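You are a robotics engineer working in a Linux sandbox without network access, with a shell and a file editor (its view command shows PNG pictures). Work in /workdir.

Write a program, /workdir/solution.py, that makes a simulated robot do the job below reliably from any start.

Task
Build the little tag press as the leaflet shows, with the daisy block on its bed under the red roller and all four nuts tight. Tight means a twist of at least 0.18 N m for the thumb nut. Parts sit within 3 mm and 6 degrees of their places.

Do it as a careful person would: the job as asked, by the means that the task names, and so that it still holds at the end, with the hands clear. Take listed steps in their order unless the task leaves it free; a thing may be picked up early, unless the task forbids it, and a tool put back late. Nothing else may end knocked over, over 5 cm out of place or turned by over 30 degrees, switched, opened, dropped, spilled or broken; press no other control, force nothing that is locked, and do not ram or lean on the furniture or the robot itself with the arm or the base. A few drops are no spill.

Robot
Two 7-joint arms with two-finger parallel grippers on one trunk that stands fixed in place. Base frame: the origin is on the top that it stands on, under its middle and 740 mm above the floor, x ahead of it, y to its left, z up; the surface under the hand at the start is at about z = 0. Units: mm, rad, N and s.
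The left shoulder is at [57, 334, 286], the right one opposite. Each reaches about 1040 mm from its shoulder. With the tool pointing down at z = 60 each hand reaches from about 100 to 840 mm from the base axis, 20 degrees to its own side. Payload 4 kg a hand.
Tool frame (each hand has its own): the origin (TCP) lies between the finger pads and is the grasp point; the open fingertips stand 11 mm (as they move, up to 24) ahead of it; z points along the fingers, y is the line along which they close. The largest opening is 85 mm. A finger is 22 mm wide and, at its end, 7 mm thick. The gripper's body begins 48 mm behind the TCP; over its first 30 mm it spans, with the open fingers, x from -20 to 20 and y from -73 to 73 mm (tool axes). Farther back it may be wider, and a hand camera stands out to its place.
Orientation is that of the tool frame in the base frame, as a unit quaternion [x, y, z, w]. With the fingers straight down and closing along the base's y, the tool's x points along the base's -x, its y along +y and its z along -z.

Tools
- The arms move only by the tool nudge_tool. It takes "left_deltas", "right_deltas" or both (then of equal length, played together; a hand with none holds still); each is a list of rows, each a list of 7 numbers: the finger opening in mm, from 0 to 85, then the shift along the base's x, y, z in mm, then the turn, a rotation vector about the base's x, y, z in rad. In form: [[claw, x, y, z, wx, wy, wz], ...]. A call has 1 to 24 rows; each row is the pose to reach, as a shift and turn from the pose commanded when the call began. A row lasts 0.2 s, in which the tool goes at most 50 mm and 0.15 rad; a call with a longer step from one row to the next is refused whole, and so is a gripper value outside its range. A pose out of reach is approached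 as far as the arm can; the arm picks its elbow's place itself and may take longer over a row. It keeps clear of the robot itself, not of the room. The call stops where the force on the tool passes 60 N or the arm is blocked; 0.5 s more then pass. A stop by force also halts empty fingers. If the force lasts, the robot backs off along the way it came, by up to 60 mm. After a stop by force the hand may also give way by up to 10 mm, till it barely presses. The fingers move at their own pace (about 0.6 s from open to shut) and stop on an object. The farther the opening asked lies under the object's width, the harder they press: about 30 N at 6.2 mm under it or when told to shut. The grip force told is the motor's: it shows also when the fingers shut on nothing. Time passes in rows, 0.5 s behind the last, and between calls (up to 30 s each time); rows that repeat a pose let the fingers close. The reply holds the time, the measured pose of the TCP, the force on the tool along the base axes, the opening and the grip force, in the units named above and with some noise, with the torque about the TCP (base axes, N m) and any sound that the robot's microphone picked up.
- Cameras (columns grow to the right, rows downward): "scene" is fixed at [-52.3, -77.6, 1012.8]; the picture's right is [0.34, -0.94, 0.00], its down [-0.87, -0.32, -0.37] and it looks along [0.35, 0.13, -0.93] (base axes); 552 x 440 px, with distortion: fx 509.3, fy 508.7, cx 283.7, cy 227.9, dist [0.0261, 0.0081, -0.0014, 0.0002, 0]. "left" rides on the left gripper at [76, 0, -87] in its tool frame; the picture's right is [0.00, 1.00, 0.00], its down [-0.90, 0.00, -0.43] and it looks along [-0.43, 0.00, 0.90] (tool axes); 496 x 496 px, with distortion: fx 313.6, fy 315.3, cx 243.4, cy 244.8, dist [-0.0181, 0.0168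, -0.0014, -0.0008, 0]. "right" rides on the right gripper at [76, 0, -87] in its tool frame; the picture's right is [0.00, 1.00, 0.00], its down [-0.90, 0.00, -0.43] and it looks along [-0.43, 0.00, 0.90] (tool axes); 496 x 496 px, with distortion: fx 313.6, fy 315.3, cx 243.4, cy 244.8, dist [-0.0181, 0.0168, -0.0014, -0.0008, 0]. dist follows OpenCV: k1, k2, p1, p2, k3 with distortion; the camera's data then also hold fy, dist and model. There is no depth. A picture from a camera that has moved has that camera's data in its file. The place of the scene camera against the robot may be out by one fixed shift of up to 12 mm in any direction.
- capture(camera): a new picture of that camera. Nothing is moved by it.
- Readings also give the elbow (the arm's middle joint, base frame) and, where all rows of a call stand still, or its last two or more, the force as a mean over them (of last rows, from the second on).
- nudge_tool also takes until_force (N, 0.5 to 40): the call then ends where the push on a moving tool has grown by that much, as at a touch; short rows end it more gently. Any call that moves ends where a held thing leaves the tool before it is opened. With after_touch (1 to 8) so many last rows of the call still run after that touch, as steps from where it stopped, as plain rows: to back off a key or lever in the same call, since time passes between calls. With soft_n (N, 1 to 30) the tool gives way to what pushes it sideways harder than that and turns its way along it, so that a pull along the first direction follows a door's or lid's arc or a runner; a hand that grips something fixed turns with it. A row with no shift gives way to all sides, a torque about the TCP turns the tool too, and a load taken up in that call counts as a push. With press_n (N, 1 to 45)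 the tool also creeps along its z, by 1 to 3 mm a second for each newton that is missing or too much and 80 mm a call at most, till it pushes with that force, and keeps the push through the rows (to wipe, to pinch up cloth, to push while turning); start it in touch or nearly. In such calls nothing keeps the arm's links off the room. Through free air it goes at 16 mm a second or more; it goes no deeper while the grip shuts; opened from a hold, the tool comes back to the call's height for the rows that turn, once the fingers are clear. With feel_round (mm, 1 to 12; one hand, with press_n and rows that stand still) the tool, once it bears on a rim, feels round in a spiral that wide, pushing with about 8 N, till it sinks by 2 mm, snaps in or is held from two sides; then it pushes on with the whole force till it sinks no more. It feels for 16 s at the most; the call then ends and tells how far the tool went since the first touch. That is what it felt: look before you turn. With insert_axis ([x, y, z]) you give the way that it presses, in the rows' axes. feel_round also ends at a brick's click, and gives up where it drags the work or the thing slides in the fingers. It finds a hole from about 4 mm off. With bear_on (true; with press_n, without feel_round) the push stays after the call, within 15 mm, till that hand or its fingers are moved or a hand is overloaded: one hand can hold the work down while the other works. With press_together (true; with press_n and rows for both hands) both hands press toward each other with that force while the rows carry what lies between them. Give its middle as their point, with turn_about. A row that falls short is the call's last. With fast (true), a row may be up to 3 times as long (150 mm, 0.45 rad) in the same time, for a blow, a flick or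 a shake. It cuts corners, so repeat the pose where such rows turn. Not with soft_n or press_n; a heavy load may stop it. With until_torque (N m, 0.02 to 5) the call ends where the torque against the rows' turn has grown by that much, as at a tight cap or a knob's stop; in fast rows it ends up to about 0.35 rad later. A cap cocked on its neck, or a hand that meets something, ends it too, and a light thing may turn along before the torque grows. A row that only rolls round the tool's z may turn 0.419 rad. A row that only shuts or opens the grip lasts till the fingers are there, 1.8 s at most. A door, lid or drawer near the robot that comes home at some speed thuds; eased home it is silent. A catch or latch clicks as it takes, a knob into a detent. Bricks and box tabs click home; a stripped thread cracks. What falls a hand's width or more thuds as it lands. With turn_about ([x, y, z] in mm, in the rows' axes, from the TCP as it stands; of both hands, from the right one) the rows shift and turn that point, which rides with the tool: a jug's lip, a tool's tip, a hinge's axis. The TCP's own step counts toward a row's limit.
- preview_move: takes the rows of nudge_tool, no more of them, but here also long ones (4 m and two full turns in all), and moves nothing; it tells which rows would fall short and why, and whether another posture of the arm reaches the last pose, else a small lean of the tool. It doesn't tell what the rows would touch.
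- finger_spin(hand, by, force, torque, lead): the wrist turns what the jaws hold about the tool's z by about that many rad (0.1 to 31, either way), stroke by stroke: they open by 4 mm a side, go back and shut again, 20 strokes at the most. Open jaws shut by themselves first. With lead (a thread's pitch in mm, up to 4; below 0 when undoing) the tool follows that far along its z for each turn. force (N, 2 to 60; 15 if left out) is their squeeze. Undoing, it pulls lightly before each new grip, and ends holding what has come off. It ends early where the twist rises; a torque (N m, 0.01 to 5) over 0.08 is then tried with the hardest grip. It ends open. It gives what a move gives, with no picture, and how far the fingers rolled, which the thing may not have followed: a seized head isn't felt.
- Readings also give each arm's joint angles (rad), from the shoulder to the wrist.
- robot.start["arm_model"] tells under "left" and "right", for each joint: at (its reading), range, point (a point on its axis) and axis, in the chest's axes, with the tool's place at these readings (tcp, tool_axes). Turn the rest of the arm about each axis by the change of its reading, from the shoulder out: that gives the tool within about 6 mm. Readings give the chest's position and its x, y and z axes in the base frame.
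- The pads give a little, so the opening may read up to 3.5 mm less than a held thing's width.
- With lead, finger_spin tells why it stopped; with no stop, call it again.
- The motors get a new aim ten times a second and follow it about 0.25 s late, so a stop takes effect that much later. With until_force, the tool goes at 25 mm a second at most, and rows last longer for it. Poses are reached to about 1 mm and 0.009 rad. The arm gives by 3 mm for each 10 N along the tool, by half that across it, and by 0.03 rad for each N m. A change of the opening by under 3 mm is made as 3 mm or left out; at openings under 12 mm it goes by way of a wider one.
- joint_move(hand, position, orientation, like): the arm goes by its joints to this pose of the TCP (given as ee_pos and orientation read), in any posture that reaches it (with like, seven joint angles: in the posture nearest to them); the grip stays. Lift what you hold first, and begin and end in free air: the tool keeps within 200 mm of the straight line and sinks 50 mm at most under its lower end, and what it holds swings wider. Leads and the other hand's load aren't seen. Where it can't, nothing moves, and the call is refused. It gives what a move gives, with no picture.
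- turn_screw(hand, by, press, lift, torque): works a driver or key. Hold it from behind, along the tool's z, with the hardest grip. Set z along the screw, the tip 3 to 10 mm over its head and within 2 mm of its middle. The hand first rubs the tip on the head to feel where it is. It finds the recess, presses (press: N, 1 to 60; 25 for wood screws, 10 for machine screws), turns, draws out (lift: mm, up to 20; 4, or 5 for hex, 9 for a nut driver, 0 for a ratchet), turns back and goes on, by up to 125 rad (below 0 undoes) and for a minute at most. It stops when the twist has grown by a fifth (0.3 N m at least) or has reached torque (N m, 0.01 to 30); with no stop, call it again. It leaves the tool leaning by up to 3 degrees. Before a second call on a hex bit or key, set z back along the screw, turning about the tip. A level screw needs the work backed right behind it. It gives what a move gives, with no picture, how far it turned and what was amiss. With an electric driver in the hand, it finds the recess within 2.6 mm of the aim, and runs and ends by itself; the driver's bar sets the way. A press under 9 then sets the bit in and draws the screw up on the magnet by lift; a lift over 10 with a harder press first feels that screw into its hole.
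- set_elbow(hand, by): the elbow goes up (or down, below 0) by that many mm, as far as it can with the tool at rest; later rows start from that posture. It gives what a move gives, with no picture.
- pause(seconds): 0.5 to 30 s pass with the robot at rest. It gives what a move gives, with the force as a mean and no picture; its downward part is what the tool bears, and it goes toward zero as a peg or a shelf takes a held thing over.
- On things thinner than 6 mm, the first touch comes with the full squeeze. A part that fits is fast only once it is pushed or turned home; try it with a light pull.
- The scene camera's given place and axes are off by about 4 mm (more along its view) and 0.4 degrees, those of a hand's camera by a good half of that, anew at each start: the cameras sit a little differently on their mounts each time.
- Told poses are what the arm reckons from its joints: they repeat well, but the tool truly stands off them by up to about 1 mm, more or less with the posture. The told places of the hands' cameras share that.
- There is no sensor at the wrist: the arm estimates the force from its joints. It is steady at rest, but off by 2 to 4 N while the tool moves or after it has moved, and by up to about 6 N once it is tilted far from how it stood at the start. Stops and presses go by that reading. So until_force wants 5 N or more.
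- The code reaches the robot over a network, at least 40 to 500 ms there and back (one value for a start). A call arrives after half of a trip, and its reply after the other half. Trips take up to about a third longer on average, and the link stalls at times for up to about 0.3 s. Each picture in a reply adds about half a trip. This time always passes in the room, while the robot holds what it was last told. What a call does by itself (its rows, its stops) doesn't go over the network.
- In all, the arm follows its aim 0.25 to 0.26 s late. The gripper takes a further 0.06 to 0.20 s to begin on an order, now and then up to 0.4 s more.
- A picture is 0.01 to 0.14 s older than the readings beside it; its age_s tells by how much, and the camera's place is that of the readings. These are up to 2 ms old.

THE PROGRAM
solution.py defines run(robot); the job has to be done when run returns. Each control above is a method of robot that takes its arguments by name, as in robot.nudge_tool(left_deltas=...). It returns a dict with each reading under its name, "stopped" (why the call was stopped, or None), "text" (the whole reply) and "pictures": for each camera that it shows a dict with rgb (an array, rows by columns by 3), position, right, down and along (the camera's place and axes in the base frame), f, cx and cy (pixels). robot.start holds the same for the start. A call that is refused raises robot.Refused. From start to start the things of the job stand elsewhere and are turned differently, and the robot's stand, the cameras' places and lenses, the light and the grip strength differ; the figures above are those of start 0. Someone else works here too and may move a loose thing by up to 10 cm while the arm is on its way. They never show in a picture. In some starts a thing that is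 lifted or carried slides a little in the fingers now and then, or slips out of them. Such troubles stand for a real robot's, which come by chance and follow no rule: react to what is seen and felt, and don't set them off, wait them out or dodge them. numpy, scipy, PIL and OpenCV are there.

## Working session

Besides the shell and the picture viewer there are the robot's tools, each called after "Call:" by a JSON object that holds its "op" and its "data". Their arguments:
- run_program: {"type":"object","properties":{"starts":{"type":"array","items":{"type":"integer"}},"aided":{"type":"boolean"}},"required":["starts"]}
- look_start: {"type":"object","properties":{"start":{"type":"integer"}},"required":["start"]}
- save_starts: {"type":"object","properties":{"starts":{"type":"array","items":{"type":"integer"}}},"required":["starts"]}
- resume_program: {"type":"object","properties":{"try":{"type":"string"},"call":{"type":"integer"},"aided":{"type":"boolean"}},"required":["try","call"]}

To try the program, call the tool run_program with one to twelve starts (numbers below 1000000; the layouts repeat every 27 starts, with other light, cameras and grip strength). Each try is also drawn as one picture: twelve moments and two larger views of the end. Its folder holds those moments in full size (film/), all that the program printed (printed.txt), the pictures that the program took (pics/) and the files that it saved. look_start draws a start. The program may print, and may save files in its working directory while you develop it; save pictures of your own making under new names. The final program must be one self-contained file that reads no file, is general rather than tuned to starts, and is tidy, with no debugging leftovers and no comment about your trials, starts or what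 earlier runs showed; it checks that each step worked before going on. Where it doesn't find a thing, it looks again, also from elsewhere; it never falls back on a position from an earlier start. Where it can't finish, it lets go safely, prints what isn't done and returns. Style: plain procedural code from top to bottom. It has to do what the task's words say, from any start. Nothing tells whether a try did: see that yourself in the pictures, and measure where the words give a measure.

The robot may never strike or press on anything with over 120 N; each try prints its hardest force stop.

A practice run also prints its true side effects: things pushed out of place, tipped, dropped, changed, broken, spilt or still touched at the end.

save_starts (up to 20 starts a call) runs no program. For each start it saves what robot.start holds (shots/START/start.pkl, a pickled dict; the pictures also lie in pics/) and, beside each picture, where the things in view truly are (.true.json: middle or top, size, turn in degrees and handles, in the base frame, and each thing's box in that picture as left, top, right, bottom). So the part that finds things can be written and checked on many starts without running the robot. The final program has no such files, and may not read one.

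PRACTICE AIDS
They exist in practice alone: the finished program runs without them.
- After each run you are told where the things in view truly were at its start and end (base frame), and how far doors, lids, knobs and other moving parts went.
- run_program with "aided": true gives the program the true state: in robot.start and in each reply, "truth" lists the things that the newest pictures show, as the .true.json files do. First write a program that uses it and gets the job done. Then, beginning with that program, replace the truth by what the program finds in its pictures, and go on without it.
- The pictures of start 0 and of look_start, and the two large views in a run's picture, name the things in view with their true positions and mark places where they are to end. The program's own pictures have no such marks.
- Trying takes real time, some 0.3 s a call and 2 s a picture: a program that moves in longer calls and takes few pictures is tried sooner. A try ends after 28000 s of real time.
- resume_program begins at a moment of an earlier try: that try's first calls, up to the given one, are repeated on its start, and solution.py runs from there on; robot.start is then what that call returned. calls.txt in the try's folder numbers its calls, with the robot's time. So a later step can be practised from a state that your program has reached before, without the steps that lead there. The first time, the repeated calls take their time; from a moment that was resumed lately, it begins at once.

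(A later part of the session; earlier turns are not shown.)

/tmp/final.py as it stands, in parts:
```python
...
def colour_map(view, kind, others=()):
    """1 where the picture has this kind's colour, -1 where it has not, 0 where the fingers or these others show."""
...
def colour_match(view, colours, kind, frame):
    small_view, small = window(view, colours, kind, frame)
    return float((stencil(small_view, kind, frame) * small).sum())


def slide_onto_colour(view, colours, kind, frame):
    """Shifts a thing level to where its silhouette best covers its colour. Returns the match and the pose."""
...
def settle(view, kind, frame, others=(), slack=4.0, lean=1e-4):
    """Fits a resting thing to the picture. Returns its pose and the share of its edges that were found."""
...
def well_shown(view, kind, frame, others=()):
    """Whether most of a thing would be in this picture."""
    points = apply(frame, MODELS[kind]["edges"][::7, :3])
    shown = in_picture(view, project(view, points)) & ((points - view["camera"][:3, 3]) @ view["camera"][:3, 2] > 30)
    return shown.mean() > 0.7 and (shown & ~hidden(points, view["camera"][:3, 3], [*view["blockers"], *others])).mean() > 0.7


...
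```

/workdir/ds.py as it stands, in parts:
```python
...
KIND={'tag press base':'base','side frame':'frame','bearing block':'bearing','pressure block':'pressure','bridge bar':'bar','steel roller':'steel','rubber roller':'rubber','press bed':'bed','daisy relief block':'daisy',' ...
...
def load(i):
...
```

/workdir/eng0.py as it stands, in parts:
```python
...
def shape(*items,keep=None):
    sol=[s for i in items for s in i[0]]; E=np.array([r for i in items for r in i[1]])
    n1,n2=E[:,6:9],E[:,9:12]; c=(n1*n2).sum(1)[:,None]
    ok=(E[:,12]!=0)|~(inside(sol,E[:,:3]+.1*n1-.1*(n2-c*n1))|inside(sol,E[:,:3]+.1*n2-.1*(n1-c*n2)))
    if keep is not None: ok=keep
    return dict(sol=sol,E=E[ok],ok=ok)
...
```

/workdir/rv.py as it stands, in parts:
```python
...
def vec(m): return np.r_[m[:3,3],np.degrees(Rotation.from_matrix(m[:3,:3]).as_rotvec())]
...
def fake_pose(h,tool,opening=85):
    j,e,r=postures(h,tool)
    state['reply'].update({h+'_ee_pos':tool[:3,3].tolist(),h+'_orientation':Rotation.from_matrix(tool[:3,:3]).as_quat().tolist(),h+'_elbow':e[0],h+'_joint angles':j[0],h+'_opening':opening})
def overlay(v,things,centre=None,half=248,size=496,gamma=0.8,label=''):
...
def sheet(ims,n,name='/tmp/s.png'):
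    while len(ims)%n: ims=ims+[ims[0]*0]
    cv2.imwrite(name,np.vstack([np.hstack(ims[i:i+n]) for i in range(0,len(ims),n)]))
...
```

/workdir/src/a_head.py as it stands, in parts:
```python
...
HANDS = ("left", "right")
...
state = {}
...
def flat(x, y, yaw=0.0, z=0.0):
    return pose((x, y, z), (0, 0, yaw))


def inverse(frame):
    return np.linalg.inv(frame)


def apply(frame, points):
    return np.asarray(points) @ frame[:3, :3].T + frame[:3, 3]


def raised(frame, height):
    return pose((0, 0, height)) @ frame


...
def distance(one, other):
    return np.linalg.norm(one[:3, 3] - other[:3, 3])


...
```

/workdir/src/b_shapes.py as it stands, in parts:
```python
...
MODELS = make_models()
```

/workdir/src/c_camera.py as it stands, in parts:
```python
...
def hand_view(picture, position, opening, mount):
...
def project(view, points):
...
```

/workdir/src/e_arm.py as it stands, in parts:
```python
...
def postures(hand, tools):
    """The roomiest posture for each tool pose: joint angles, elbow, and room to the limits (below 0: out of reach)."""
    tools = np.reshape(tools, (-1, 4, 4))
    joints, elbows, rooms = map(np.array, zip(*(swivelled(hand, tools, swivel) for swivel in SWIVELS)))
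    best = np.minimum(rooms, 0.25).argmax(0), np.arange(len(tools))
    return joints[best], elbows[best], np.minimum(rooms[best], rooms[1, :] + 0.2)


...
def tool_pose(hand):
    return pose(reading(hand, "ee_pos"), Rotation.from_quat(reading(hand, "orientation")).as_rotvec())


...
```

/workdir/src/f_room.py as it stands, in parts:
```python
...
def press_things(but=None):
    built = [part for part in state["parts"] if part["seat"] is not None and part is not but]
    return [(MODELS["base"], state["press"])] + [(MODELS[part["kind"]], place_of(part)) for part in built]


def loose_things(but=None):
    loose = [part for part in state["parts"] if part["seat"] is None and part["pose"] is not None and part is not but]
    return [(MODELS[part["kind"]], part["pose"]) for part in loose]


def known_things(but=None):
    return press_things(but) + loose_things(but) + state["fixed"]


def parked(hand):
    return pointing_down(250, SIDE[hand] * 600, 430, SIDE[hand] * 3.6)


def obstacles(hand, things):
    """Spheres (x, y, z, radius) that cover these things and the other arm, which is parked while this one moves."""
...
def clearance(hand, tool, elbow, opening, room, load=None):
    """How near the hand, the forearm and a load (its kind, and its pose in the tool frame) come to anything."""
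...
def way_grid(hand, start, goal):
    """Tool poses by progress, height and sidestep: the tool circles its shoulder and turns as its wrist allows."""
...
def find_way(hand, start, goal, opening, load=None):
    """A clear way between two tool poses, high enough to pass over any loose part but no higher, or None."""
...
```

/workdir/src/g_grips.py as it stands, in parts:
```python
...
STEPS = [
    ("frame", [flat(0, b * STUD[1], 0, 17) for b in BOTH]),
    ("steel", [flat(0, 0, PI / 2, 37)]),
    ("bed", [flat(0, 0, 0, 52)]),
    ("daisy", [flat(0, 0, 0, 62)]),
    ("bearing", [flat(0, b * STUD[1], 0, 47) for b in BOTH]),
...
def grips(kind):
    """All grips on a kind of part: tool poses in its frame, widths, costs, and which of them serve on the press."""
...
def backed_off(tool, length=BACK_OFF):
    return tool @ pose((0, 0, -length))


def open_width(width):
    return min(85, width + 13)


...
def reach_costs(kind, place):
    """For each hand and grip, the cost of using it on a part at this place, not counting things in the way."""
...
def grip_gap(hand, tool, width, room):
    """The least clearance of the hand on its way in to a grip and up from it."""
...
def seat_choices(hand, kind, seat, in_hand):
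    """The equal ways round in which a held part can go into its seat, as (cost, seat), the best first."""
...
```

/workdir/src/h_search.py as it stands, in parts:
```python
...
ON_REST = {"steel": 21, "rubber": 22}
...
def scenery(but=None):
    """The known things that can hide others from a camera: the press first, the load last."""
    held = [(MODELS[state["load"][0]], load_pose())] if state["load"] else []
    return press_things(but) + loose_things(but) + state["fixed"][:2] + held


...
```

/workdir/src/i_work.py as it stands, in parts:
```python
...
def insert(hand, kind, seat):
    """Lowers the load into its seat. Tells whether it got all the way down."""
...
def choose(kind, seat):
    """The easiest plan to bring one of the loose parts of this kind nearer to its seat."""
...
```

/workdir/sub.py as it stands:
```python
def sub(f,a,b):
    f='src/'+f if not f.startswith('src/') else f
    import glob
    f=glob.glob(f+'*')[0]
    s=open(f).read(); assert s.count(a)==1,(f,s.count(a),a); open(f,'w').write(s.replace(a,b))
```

```bash
cd /workdir; export OMP_NUM_THREADS=1 OPENBLAS_NUM_THREADS=1; cat > kl.py <<'EOF'
from rv import *
import ds
def load_kit(i):
    s=pickle.load(open(f'v/kit{i}.pkl','rb'));s['fixed']=[(MODELS[k],f) for k,f in s['fixed']];state.clear();state.update(s);state['reply']={}
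def kit_views(i):
    d=ds.load(i)
    V=[{**hand_view(v['pic'],v['reply'][v['hand']+'_ee_pos'],v['reply'][v['hand']+'_opening'],state['mount'][v['hand']]),'hand':v['hand']} for v in d['views']]
    T=[(ds.KIND[t['name']],flat(*t['centre'][:2],np.radians(t['yaw']+90*(ds.KIND[t['name']] in ON_REST)),t['centre'][2]*(ds.KIND[t['name']] in ON_REST))) for t in d['all'] if t['name'] in ds.KIND]
    return V,T
EOF
python - <<'EOF'
from kl import *
ims=[]
for i,kind in ((11,'steel'),(18,'steel'),(9,'rubber'),(5,'bar')):
    load_kit(i);V,T=kit_views(i)
    for P in [p for k,p in T if k==kind]:
      part=[p for p in state['parts'] if p['kind']==kind and (p['pose'] is None or distance(p['pose'],P)<20)][0]
      others=scenery(part);n=0
      for v in V:
        if well_shown(v,kind,P,others):
            col=colour_map(v,kind,others);m0,Q=slide_onto_colour(v,col,kind,P)
            f,s=settle(v,kind,P,others);f2,s2=settle(v,kind,Q,others)
            print(i,kind,'true: share %.2f match %.2f'%(s,colour_match(v,col,kind,f)),vec(inverse(P)@f).round(1)[[0,1,5]],'| slid %.2f'%m0,vec(inverse(P)@Q).round(1)[:2],'share %.2f match %.2f'%(s2,colour_match(v,col,kind,f2)),vec(inverse(P)@f2).round(1)[[0,1,5]])
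            if n<4 and len(ims)<20: ims.append(overlay(v,[(kind,f)],P[:3,3],50,300,label=f'{i} {s:.2f}'));n+=1
sheet(ims,5)
EOF
```

```text
11 steel true: share 0.66 match 0.28 [-1.5 -0.5 -0.1] | slid 0.28 [-0. -0.] share 0.65 match 0.28 [-1.5 -0.5 -0.1]
11 steel true: share 0.64 match 0.51 [ 1.1 -0.3  1. ] | slid 0.51 [-0.  0.] share 0.63 match 0.51 [ 1.1 -0.3  1. ]
11 steel true: share 0.75 match 0.35 [0.3 0.5 0.3] | slid 0.52 [ 1.2 -4.3] share 0.49 match 0.51 [ 0.2 -2.7  0.5]
18 steel true: share 0.66 match 0.18 [ 1.3 -0.9 -0.1] | slid 0.18 [ 0. -0.] share 0.66 match 0.18 [ 1.3 -0.9 -0. ]
18 steel true: share 0.60 match 0.46 [-1.7 -1.2  1.3] | slid 0.48 [-2.3 -0.8] share 0.59 match 0.46 [-1.8 -1.4  1.3]
18 steel true: share 0.66 match 0.43 [ 1.5  2.8 -0.8] | slid 0.52 [2.9 0.1] share 0.67 match 0.43 [ 1.5  2.8 -0.8]
9 rubber true: share 0.84 match 0.13 [ 2.5 -0.2 -0. ] | slid 0.15 [ 2.3 -3.7] share 0.83 match 0.13 [ 2.6 -0.3 -0.1]
5 bar true: share 0.96 match 0.85 [0.6 1.4 0.1] | slid 0.86 [-0.1  1.3] share 0.96 match 0.85 [0.6 1.4 0.1]
5 bar true: share 0.95 match 0.84 [0.9 1.4 0.2] | slid 0.87 [0.7 2. ] share 0.95 match 0.84 [0.9 1.4 0.2]
5 bar true: share 0.74 match 0.84 [0.1 1.6 0.3] | slid 0.86 [-0.8  2.5] share 0.73 match 0.84 [0.1 1.6 0.3]
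5 bar true: share 1.00 match 0.85 [-0.  -0.9  0.2] | slid 0.83 [-0.  -1.5] share 1.00 match 0.84 [-0.  -0.9  0.2]
5 bar true: share 0.97 match 0.00 [ 0.7  1.4 -0.3] | slid 0.09 [-14.3 -12.4] share 0.27 match 0.10 [-14.  -13.8  -0.7]
5 bar true: share 0.93 match 0.64 [ 1.2  1.9 -0.6] | slid 0.70 [ 0.8 -1.4] share 0.93 match 0.64 [ 1.2  1.9 -0.6]
```

View /tmp/s.png

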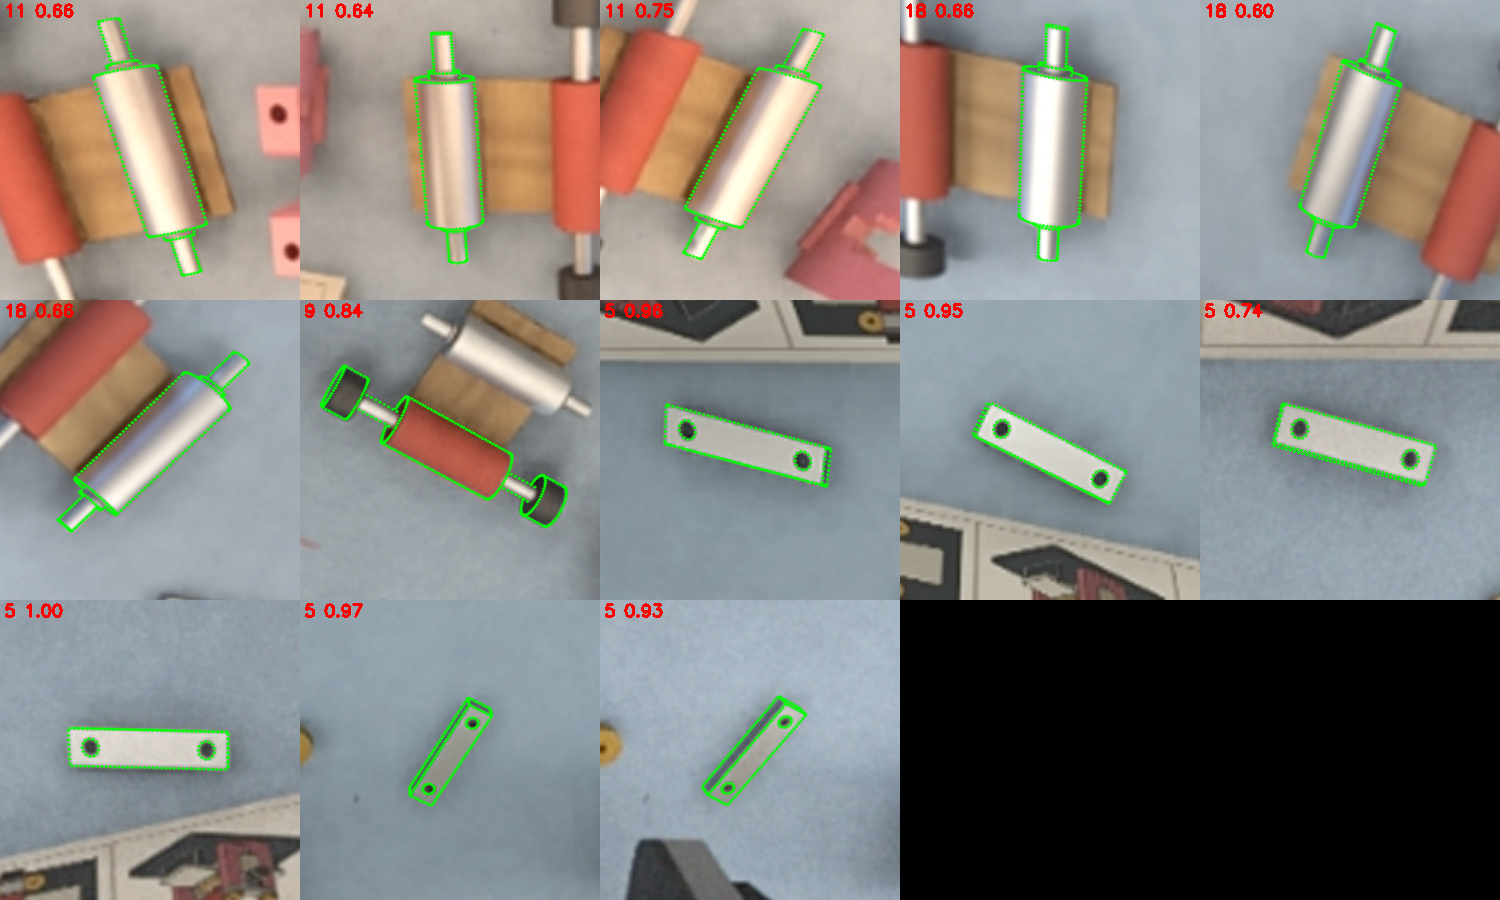

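```bash
cd /workdir; export OMP_NUM_THREADS=1 OPENBLAS_NUM_THREADS=1; python - <<'EOF'
from sub import sub
sub('c_','''            pixels = np.clip(project(view, apply(frame, corners)), -2000, 2500)
            cv2.fillConvexPoly(mask, cv2.convexHull(np.round(pixels * 4).astype(np.int32)), 1, shift=2)
''','''            corners = apply(frame, corners)
            depth = (corners - view["camera"][:3, 3]) @ view["camera"][:3, 2] - 20
            if depth.min() < 0:
                front, back = np.nonzero(np.outer(depth > 0, depth <= 0))
                part = (depth[front] / (depth[front] - depth[back]))[:, None]
                corners = np.vstack([corners[depth > 0], corners[front] + part * (corners[back] - corners[front])])
            if len(corners):
                pixels = np.round(np.clip(project(view, corners), -9000, 9000) * 4).astype(np.int32)
                cv2.fillConvexPoly(mask, cv2.convexHull(pixels), 1, shift=2)
''')
sub('h_','state["fixed"][:2] + held','state["fixed"][:1] + held')
sub('h_','''    colours = colour_map(view, kind, others)
    guesses''','''    colours = colour_map(view, kind)
    guesses''')
sub('h_','if share < 0.45 or match < 0.15:','if share + 0.3 * match < 0.62:')
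EOF
(python kit.py 0 1 2 3 4 5 6 7 8 9 10 11 > /tmp/k1.txt 2>&1 &  python kit.py 12 13 14 15 16 17 18 19 21 22 24 25 > /tmp/k2.txt 2>&1; wait); cat /tmp/k1.txt /tmp/k2.txt | sed "s/('nut', [0-9]\{2,3\})//"
```

```text
0 fra 0.64/0.00 rub 0.56/0.00 ste 0.52/0.14 bed 0.68/0.00 dai 0.51/0.22 bea 0.67/0.00 nut 0.64/0.00 pre 0.55/0.00 bar 0.60/0.00 [, ('bar', 4)] 3328 35
1 fra 0.70/0.00 rub 0.45/0.00 ste 0.48/0.19 bed 0.69/0.00 dai 0.55/0.00 bea 0.75/0.00 nut 0.62/0.00 pre 0.59/0.00 bar 0.60/0.20 [] 1746 30
2 fra 0.50/0.00 rub 0.39/0.00 ste 0.44/0.14 bed 0.66/0.00 dai 0.38/0.11 bea 0.65/0.00 nut 0.66/0.00 pre 0.49/0.00 bar 0.53/0.16 [('nut', 4)] 2772 30
3 fra 0.65/0.00 rub 0.61/0.00 ste 0.49/0.20 bed 0.68/0.12 dai 0.41/0.26 bea 0.56/0.00 nut 0.56/0.00 pre 0.47/0.00 bar 0.60/0.21 [('daisy', 4), ('bearing', 5), , ('pressure', 5), ('bar', 4)] 3233 35
4 fra 0.65/0.00 rub 0.55/0.00 ste 0.44/0.22 bed 0.75/0.00 dai 0.55/0.16 bea 0.64/0.00 nut 0.71/0.00 pre 0.54/0.00 bar 0.35/0.18 [] 3155 34
5 fra 0.68/0.00 rub 0.42/0.00 ste 0.35/0.18 bed 0.70/0.00 dai 0.53/0.22 bea 0.55/0.00 nut 0.65/0.00 pre 0.59/0.00 bar 0.57/0.24 [('rubber', 4)] 3223 35
6 fra 0.60/0.00 rub 0.57/0.00 ste 0.53/0.19 bed 0.73/0.00 dai 0.50/0.12 bea 0.67/0.00 nut 0.70/0.00 pre 0.48/0.00 bar 0.59/0.22 [('bar', 4)] 2415 34
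7 fra 0.69/0.00 rub 0.56/0.00 ste 0.46/0.16 bed 0.65/0.00 dai 0.52/0.24 bea 0.53/0.00 nut 0.70/0.00 pre 0.52/0.00 bar 0.64/0.24 [, ('pressure', 4)] 3193 31
8 fra 0.67/0.00 rub 0.38/0.00 ste 0.36/0.19 bed 0.72/0.00 dai 0.49/0.22 bea 0.62/0.00 nut 0.68/0.00 pre 0.61/0.00 bar 0.60/0.21 [] 3434 33
9 fra 0.70/0.00 rub 0.45/0.00 ste 0.55/0.21 bed 0.70/0.00 dai 0.35/0.19 bea 0.67/0.00 nut 0.55/0.28 pre 0.52/0.21 bar 0.54/0.33 [('nut', 5)] 2450 74
10 fra 0.67/0.00 rub 0.34/0.00 ste 0.35/0.20 bed 0.71/0.00 dai 0.49/0.19 bea 0.65/0.00 nut 0.66/0.00 pre 0.57/0.00 bar 0.59/0.22 [('frame', 4), ('steel', 4), ('pressure', 4), ('bar', 4)] 2624 31
11 fra 0.53/0.00 rub 0.63/0.00 ste 0.25/0.15 bed 0.56/0.00 dai 0.51/0.16 bea 0.58/0.00 nut 0.56/0.00 pre 0.54/0.00 bar 0.40/0.17 [] 2663 33
12 fra 0.74/0.00 rub 0.52/0.00 ste 0.57/0.21 bed 0.69/0.00 dai 0.53/0.19 bea 0.63/0.00 nut 0.65/0.00 pre 0.61/0.00 bar 0.70/0.19 [] 3358 34
13 fra 0.64/0.00 rub 0.61/0.00 ste 0.43/0.21 bed 0.68/0.00 dai 0.55/0.22 bea 0.66/0.00 nut 0.68/0.00 pre 0.58/0.00 bar 0.64/0.23 [] 3453 32
14 fra 0.58/0.00 rub 0.49/0.00 ste 0.38/0.17 bed 0.58/0.00 dai 0.53/0.19 bea 0.56/0.00 nut 0.70/0.00 pre 0.60/0.00 bar 0.56/0.19 [('steel', 5), , ('bar', 4)] 3120 35
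15 fra 0.56/0.00 rub 0.47/0.00 ste 0.48/0.19 bed 0.52/0.00 dai 0.37/0.19 bea 0.63/0.00 nut 0.53/0.00 pre 0.56/0.00 bar 0.72/0.23 [] 1644 31
16 fra 0.67/0.00 rub 0.57/0.00 ste 0.52/0.00 bed 0.69/0.00 dai 0.48/0.20 bea 0.70/0.00 nut 0.60/0.00 pre 0.57/0.00 bar 0.74/0.00 [] 3470 31
17 fra 0.64/0.00 rub 0.57/0.00 ste 0.38/0.17 bed 0.64/0.00 dai 0.51/0.19 bea 0.70/0.00 nut 0.61/0.00 pre 0.53/0.00 bar 0.62/0.00 [] 3190 31
18 fra 0.70/0.00 rub 0.57/0.00 ste 0.39/0.14 bed 0.64/0.00 dai 0.55/0.27 bea 0.66/0.00 nut 0.58/0.00 pre 0.57/0.00 bar 0.62/0.00 [, ('pressure', 4), ('bar', 5)] 2727 32
19 fra 0.68/0.00 rub 0.50/0.00 ste 0.45/0.16 bed 0.74/0.00 dai 0.44/0.19 bea 0.72/0.00 nut 0.67/0.00 pre 0.54/0.00 bar 0.60/0.19 [] 2610 32
21 fra 0.66/0.00 rub 0.46/0.00 ste 0.57/0.00 bed 0.59/0.00 dai 0.47/0.19 bea 0.53/0.00 nut 0.61/0.00 pre 0.47/0.00 bar 0.62/0.20 [, ('pressure', 4), ('bar', 4)] 2441 30
22 fra 0.64/0.00 rub 0.43/0.00 ste 0.45/0.19 bed 0.54/0.00 dai 0.45/0.11 bea 0.61/0.00 nut 0.62/0.00 pre 0.49/0.15 bar 0.60/0.00 [('steel', 5)] 2258 32
24 fra 0.40/0.00 rub 0.55/0.00 ste 0.50/0.00 bed 0.60/0.00 dai 0.51/0.18 bea 0.63/0.00 nut 0.59/0.00 pre 0.61/0.00 bar 0.72/0.21 [] 2397 35
25 fra 0.68/0.00 rub 0.33/0.00 ste 0.56/0.00 bed 0.66/0.00 dai 0.46/0.18 bea 0.58/0.00 nut 0.48/0.00 pre 0.55/0.00 bar 0.55/0.00 [('bar', 4)] 2412 30
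```

```bash
cd /workdir; export OMP_NUM_THREADS=1 OPENBLAS_NUM_THREADS=1; cat > pl.py <<'EOF'
from kl import *
import time
def setup(i):
    load_kit(i)
    for h in HANDS: fake_pose(h,parked(h))
def go(h,goal,opening,load=None):
    t0=time.time();s=tool_pose(h);w=find_way(h,s,goal,opening,load);fake_pose(h,goal)
    if w is None: pickle.dump((h,s,goal,opening,load,[dict(p) for p in state['parts']]),open(f'/tmp/noway{CUR}.pkl','wb'))
    return ('NOWAY' if w is None else f'{len(w)}:{max(p[2,3] for p in w):.0f}')+(f'[{time.time()-t0:.0f}s]' if time.time()-t0>2.5 else '')
def simulate(verbose=True):
    rel=[]
    for kind,seats in STEPS:
        for seat in seats:
            for attempt in range(5):
                t0=time.time()
                try: pl=choose(kind,seat)
                except Unfinished:
                    loose=[p for p in state['parts'] if p['kind']==kind and p['seat'] is None]
                    pickle.dump([dict(p) for p in state['parts']],open(f'/tmp/noplan{CUR}.pkl','wb'))
                    print('  ',kind,'NO PLAN',[p['pose'][:2,3].round() for p in loose]);loose[0]['seat']=seat;break
                h=pl['hand'];part=pl['part'];t1=time.time()-t0;kind_=part['kind']
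                s=''
                if h!=state['hand']: s+='park '+go(state['hand'],parked(state['hand']),85);state['hand']=h
                T=part['pose']@pl['grip'];w=pl['width'];load=(kind_,inverse(pl['grip']))
                gap=grip_gap(h,T,w,obstacles(h,known_things(part)))
                s+=' to '+go(h,backed_off(T),open_width(w));fake_pose(h,raised(T,30));P=part['pose'];part['pose']=None
                if pl['relay'] is None:
                    c,S=seat_choices(h,kind,seat,load[1])[0];G=raised(state['press']@S@pl['grip'],163-seat[2,3])
                    s+=' carry '+go(h,G,w,load);part['seat']=S;fake_pose(h,raised(G,max(0,205-G[2,3])))
                else:
                    G=pl['relay']@pl['grip'];s+=' relay '+go(h,raised(G,20),w,load)+str(pl['relay'][:2,3].round());part['pose']=pl['relay'];fake_pose(h,backed_off(G));rel.append(kind_[:3]+f"{np.degrees(np.arccos(-T[2,2])):.0f}")
                if verbose or 'NOWAY' in s or '[' in s.split('relay')[0] or gap<2 or t1>20:
                    print('  ',kind_,h[0],P[:2,3].round(),f"cost {pl['cost']:.1f} tilt {np.degrees(np.arccos(-T[2,2])):.0f} gap {gap:.1f} room {postures(h,T)[2][0]:.2f} {t1:.0f}s",s,flush=True)
                if part['seat'] is not None: break
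    print('   relays',*rel)
if __name__=='__main__':
    for CUR in map(int,sys.argv[2:]):
        print(CUR);setup(CUR);simulate(sys.argv[1]=='v')
EOF
(python pl.py q 0 1 2 3 4 5 6 7 8 9 10 11 > /tmp/k1.txt 2>&1 &  python pl.py q 12 13 14 15 16 17 18 19 21 22 24 25 > /tmp/k2.txt 2>&1; wait); cat /tmp/k1.txt /tmp/k2.txt
```

```text
0
   relays ste20 nut20
1
   rubber NO PLAN [array([910., 300.])]
   relays fra55 ste45 bed35 nut0 nut0
2
   relays fra45 bed35 dai20 rub35 pre0 bar10
3
   frame r [ 613. -258.] cost 40.0 tilt 10 gap 14.4 room 1.10 3s park 33:430 to 28:430 relay NOWAY[ 30. 160.]
   rubber l [247. 399.] cost 46.2 tilt 35 gap 1.4 room 0.31 2s  to 21:222 relay 17:96[530. 340.]
   relays fra10 dai20 rub35 bar10 nut20
4
   bar r [170. -41.] cost 11.4 tilt 0 gap 1.6 room 0.22 0s  to 20:205 carry 12:189
   relays dai0
5
   nut l [122. -66.] cost 9.8 tilt 0 gap 0.5 room 0.52 0s  to 14:206 carry 21:191
   relays fra35 bea0
6
   rubber l [141.  57.] cost 9.5 tilt 0 gap 6.7 room 0.15 0s  to 16:222 carry NOWAY
   relays fra0 bed10 bea0 pre0 bar0
7
   relays dai45 pre10
8
   bar r [174. 329.] cost 9.8 tilt 0 gap 1.9 room 0.57 0s park 31:430 to 67:430 carry 14:189
   relays ste20 nut20 nut20
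9
   relays dai10 pre10 pre10
10
   relays bea10 pre20 nut20
11
   relays
12
   bar r [ 574. -360.] cost 45.9 tilt 20 gap 17.3 room 1.08 4s  to 29:205 relay NOWAY[370.  80.]
   relays bed20 bar20 bar10 nut20 nut10
13
   relays pre10 nut10 nut20
14
   relays
15
   bar l [465. 315.] cost 8.8 tilt 0 gap 1.1 room 0.53 0s  to 11:205 carry 9:189
   relays fra55 fra45 bea0 rub10 pre20 nut20 nut20
16
   relays ste10 rub20 bar10
17
   relays fra20 pre20
18
   relays fra35 nut10
19
   relays ste10 bed10 rub20 pre20
21
   bar r [ 643. -192.] cost 10.3 tilt 0 gap 1.6 room 1.08 0s park 53:430 to 33:430 carry 19:189
   bar NO PLAN [array([ 158., -257.])]
   relays fra0 dai10 bea10
22
   rubber l [857. 361.] cost 48.7 tilt 45 gap 0.4 room 0.33 2s  to 18:222 relay 17:74[650. 560.]
   relays ste20 bed10 dai0 rub45 nut0 nut0
24
   nut l [ 189. -413.] cost 39.4 tilt 20 gap 11.9 room 0.82 4s park 23:430 to 72:430 relay NOWAY[ 110. -200.]
   relays bar10 nut20
25
   frame l [ 97. -29.] cost 42.9 tilt 0 gap 17.6 room 0.51 4s park 23:430 to 39:430 relay NOWAY[  10. -160.]
   relays fra0 bar20 nut10
```

```bash
cd /workdir; export OMP_NUM_THREADS=1 OPENBLAS_NUM_THREADS=1; cat > /tmp/nw.py <<'EOF'
import sys;sys.path.insert(0,'/workdir')
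from kl import *
for i in map(int,sys.argv[1:]):
    load_kit(i);h,s,g,o,load,parts=pickle.load(open(f'/tmp/noway{i}.pkl','rb'));state['parts']=parts;fake_pose(h,s)
    print(i,h,load and load[0],s[:3,3].round(),g[:3,3].round(),postures(h,s)[0].round(2),postures(h,g)[0].round(2),postures(h,[s,g])[2].round(2))
    G=way_grid(h,s,g);room=obstacles(h,known_things())
    print([round(clearance(h,t,postures(h,t)[1][0],o,room,load),1) for t in(s,g)])
    _,e,sl=postures(h,G);sl=sl.reshape(G.shape[:3]);e=e.reshape(*G.shape[:3],3)
    print(' usable per step',(sl>0.04).sum((1,2)))
    print(' clear per step',[sum(clearance(h,G[a,b,c],e[a,b,c],o,room,load)>22 for b in range(0,G.shape[1],2) for c in range(0,G.shape[2],2) if sl[a,b,c]>0.04) for a in range(len(G))])
    for a in (0,len(G)-1): print(' column',[(round(clearance(h,G[a,b,10],e[a,b,10],o,room,load)),round(sl[a,b,10],2)) for b in range(0,8)])
EOF
python /tmp/nw.py 3 6 12 24 25 | sed 's/np.float64//g;s/np.int64//g'
```

```text
3 right frame [ 613. -260.  102.] [ 31. 159.  92.] [[-0.19  0.83 -0.4   1.37  0.14  1.   -1.61]] [[ 1.22  0.68 -0.48  1.76  0.23  0.68 -2.28]] [1.04 0.77]
[(15.5), (30.0)]
 usable per step [307 308 310 312 315 317 320 325 326 331 331 333 335 338 339 344 346 349 351 353 354 357 359 360 364 366 369 372 373 374 376 380 380 385 387 388]
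 clear per step [(56), (46), (39), (38), (40), (42), (42), (44), (45), (47), (51), (49), (50), (51), (50), (50), (50), (54), (55), (57), (57), (58), (61), (66), (72), (72), (74), (75), (74), (72), (62), (58), (52), (48), (46), (41)]
 column [(15, (1.12)), (16, (1.13)), (14, (1.1)), (16, (1.05)), (16, (1.0)), (16, (0.95)), (15, (0.9)), (18, (0.84))]
 column [(30, (0.73)), (30, (0.74)), (30, (0.76)), (30, (0.77)), (30, (0.78)), (30, (0.79)), (30, (0.79)), (30, (0.8))]
6 left rubber [141.  57.  68.] [ 237. -222.  179.] [[ 0.8   0.49 -0.64  2.35  0.66  0.47 -2.78]] [[ 1.06  0.77 -0.41  1.18  0.3   1.25  0.46]] [0.18 0.79]
[(21.5), (12.8)]
 usable per step [406 421 427 427 431 429 422 419 408 396 385 373 360 347 332 316 301 286]
 clear per step [(71), (73), (77), (81), (78), (77), (79), (74), (73), (71), (70), (67), (66), (60), (57), (56), (53), (50)]
 column [(0, (0.15)), (12, (0.16)), (15, (0.18)), (0, (0.21)), (0, (0.24)), (0, (0.27)), (15, (0.31)), (30, (0.35))]
 column [(0, (1.12)), (0, (1.07)), (0, (1.03)), (0, (0.98)), (0, (0.93)), (0, (0.88)), (8, (0.83)), (17, (0.78))]
12 right bar [ 575. -366.   50.] [373.  75.  40.] [[-0.47  0.91 -0.38  1.44 -0.03  0.97 -1.15]] [[ 0.45  0.82 -0.41  1.73 -0.08  0.56 -1.71]] [1.07 0.8 ]
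[(17.5), (21.4)]
 usable per step [312 314 320 323 327 330 336 336 339 344 348 353 354 357 361 364 365 370 374 376 378 382 382]
 clear per step [(53), (48), (45), (46), (46), (48), (49), (52), (52), (54), (53), (55), (53), (53), (52), (52), (51), (53), (56), (59), (64), (67), (74)]
 column [(18, (1.08)), (18, (1.07)), (18, (1.02)), (17, (0.98)), (16, (0.93)), (16, (0.88)), (22, (0.83)), (23, (0.78))]
 column [(19, (0.8)), (27, (0.81)), (30, (0.82)), (30, (0.83)), (30, (0.85)), (30, (0.87)), (30, (0.9)), (30, (0.93))]
24 left nut [ 189. -407.   57.] [ 105. -197.   47.] [[ 1.23  1.07 -0.34  1.    0.32  0.77  0.03]] [[ 1.4   0.8  -0.42  1.75  0.99  0.76 -1.94]] [0.8  0.78]
[(20.0), (30.0)]
 usable per step [241 254 269 283 296 311 322 339 351 364 375 384]
 clear per step [(26), (22), (27), (30), (33), (34), (39), (40), (44), (45), (42), (44)]
 column [(20, (0.82)), (20, (0.8)), (20, (0.78)), (20, (0.75)), (20, (0.71)), (20, (0.67)), (21, (0.61)), (13, (0.56))]
 column [(30, (0.78)), (30, (0.79)), (30, (0.8)), (30, (0.81)), (29, (0.83)), (30, (0.85)), (30, (0.88)), (26, (0.91))]
25 left frame [110. -50. 129.] [ -14. -160.  119.] [[ 0.98  0.48 -0.63  1.98  0.39  0.8   2.34]] [[ 1.43  0.68 -0.47  1.61  0.36  0.94 -2.02]] [0.52 0.92]
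[(-0.5), (30.0)]
 usable per step [427 423 422 421 421 419 415 411 409 408 406 403 398 396 393 390 388 384 380 378 376 373 371 365 362 359]
 clear per step [(61), (59), (62), (60), (59), (57), (55), (58), (53), (49), (46), (46), (44), (43), (42), (42), (41), (40), (38), (39), (38), (36), (38), (39), (38), (38)]
 column [(0, (0.46)), (8, (0.47)), (12, (0.49)), (0, (0.51)), (0, (0.52)), (0, (0.52)), (0, (0.52)), (0, (0.52))]
 column [(30, (0.86)), (30, (0.87)), (30, (0.88)), (30, (0.9)), (30, (0.92)), (30, (0.95)), (30, (0.98)), (30, (0.94))]
```

```bash
cd /workdir; export OMP_NUM_THREADS=1 OPENBLAS_NUM_THREADS=1; cat > /tmp/np.py <<'EOF'
import sys;sys.path.insert(0,'/workdir')
from kl import *
ims=[]
for i,kind in ((1,'rubber'),(21,'bar'),(22,'rubber')):
    load_kit(i)
    if i!=22: state['parts']=pickle.load(open(f'/tmp/noplan{i}.pkl','rb'))
    part=[p for p in state['parts'] if p['kind']==kind and p['seat'] is None][0]
    print(i,vec(part['pose']).round(),'press',vec(state['press']).round(),'leaflet',vec(state['fixed'][0][1]).round())
    C=reach_costs(kind,part['pose']);poses,widths,_,_=grips(kind);n=0
    for row,h in enumerate(HANDS):
        for k in np.flatnonzero(np.isfinite(C[row])):
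            T=part['pose']@poses[k]
            g=[grip_gap(h,T,widths[k],obstacles(h,th)) for th in ([(MODELS['nut'],flat(2000,0))],press_things(),loose_things(part),state['fixed'][:1],state['fixed'][1:2],state['fixed'][2:3])]
            if n%3==0: print(' ',h,widths[k],T[:3,2].round(2),T[:3,0].round(2),round(C[row,k],1),np.round(g))
            n+=1
    V,T=kit_views(i);v=min((v for v in V if well_shown(v,kind,part['pose'])),key=lambda v:distance(v['camera'],part['pose']))
    ims.append(overlay(v,[(kind,part['pose'])]))
sheet(ims,3)
EOF
python /tmp/np.py
```

```text
1 [910. 300.  22.   0.  -0. 118.] press [505. 304.   0.  -0.  -0.   0.] leaflet [515. 132.   0.   0.   0. -88.]
21 [ 158. -257.   -0.   -0.   -0.   22.] press [ 265. -168.   -0.   -0.   -0.  131.] leaflet [418. -25.  -0.   0.  -0.  44.]
  left 16 [ 0. -0. -1.] [0.92 0.38 0.  ] 0.0 [ 9. -0.  9.  9.  9.  9.]
  left 16 [ 0. -0. -1.] [0.92 0.38 0.  ] 8.6 [ 9. -0.  9.  9.  9.  9.]
  left 16 [-0.16 -0.07 -0.98] [ 0.91  0.38 -0.17] 9.5 [30. -0. 30. 30. 30. 30.]
  left 16 [-0.32 -0.13 -0.94] [ 0.87  0.36 -0.34] 10.3 [30. -0. 30. 30. 30. 30.]
  left 16 [ 0.32  0.13 -0.94] [0.87 0.36 0.34] 12.4 [-75. -75. -75. -75. -75. -75.]
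  left 16 [ 0.16  0.07 -0.98] [0.91 0.38 0.17] 9.5 [-43. -43. -43. -43. -43. -43.]
  left 16 [ 0. -0. -1.] [-0.92 -0.38 -0.  ] 8.6 [-14. -14. -14. -14.  -0. -14.]
  left 16 [-0.16 -0.07 -0.98] [-0.91 -0.38  0.17] 9.5 [15. -0. 15. 15. -0. 15.]
  left 16 [-0.32 -0.13 -0.94] [-0.87 -0.36  0.34] 10.3 [30. -0. 30. 30. 10. 30.]
  left 16 [ 0.32  0.13 -0.94] [-0.87 -0.36 -0.34] 12.4 [-75. -75. -75. -75. -75. -75.]
  left 16 [ 0.16  0.07 -0.98] [-0.91 -0.38 -0.17] 9.5 [-43. -43. -43. -43. -43. -43.]
  left 74 [ 0. -0. -1.] [ 0.38 -0.92  0.  ] 8.6 [ 9. -0.  9.  9.  0.  9.]
  left 74 [-0.07  0.16 -0.98] [ 0.38 -0.91 -0.17] 9.6 [ 9. -0.  9.  9. -0.  9.]
  left 74 [ 0.13 -0.32 -0.94] [ 0.36 -0.87  0.34] 12.4 [19. -0. 19. 19. 11. 19.]
  left 74 [ 0.07 -0.16 -0.98] [ 0.38 -0.91  0.17] 9.5 [10. -0. 10. 10.  1. 10.]
  left 74 [ 0. -0. -1.] [-0.38  0.92 -0.  ] 9.1 [ 9. -0.  9.  9.  0.  9.]
  left 74 [-0.07  0.16 -0.98] [-0.38  0.91  0.17] 11.1 [ 9. -0.  9.  9. -0.  9.]
  left 74 [ 0.13 -0.32 -0.94] [-0.36  0.87 -0.34] 12.4 [30. -0. 30. 30. 11. 30.]
  left 74 [ 0.07 -0.16 -0.98] [-0.38  0.91 -0.17] 9.8 [13. -0. 13. 13.  1. 13.]
  right 16 [-0.53 -0.22 -0.82] [-0.76 -0.31  0.57] 19.9 [30. -0. 30. 30. 30. 30.]
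22 [857. 361.  22.  -0.   0.  57.] press [509. 374.   0.   0.   0.  77.] leaflet [601. 122.  -0.  -0.   0. -92.]
  left 32 [ 0.44  0.69 -0.57] [0.31 0.48 0.82] 15.8 [30. 30.  2. 19. 30. 26.]
  left 32 [ 0.44  0.69 -0.57] [0.31 0.48 0.82] 9.6 [30. 30.  2. 21. 30. 30.]
  left 32 [ 0.38  0.6  -0.71] [0.38 0.6  0.71] 10.9 [30. 30. 12. 30. 30. 30.]
  left 32 [ 0.31  0.48 -0.82] [0.44 0.69 0.57] 17.5 [30. 30. 15. 30. 30. 30.]
  left 32 [ 0.31  0.48 -0.82] [0.44 0.69 0.57] 11.6 [30. 30. 13. 30. 30. 30.]
  left 32 [ 0.38  0.6  -0.71] [-0.38 -0.6  -0.71] 13.0 [30. 30. -0. 30. 30. 30.]
  left 32 [ 0.38  0.6  -0.71] [-0.38 -0.6  -0.71] 7.5 [30. 30. -0. 30. 30. 30.]
  left 32 [ 0.31  0.48 -0.82] [-0.44 -0.69 -0.57] 13.6 [30. 30. 13. 30. 30. 30.]
```

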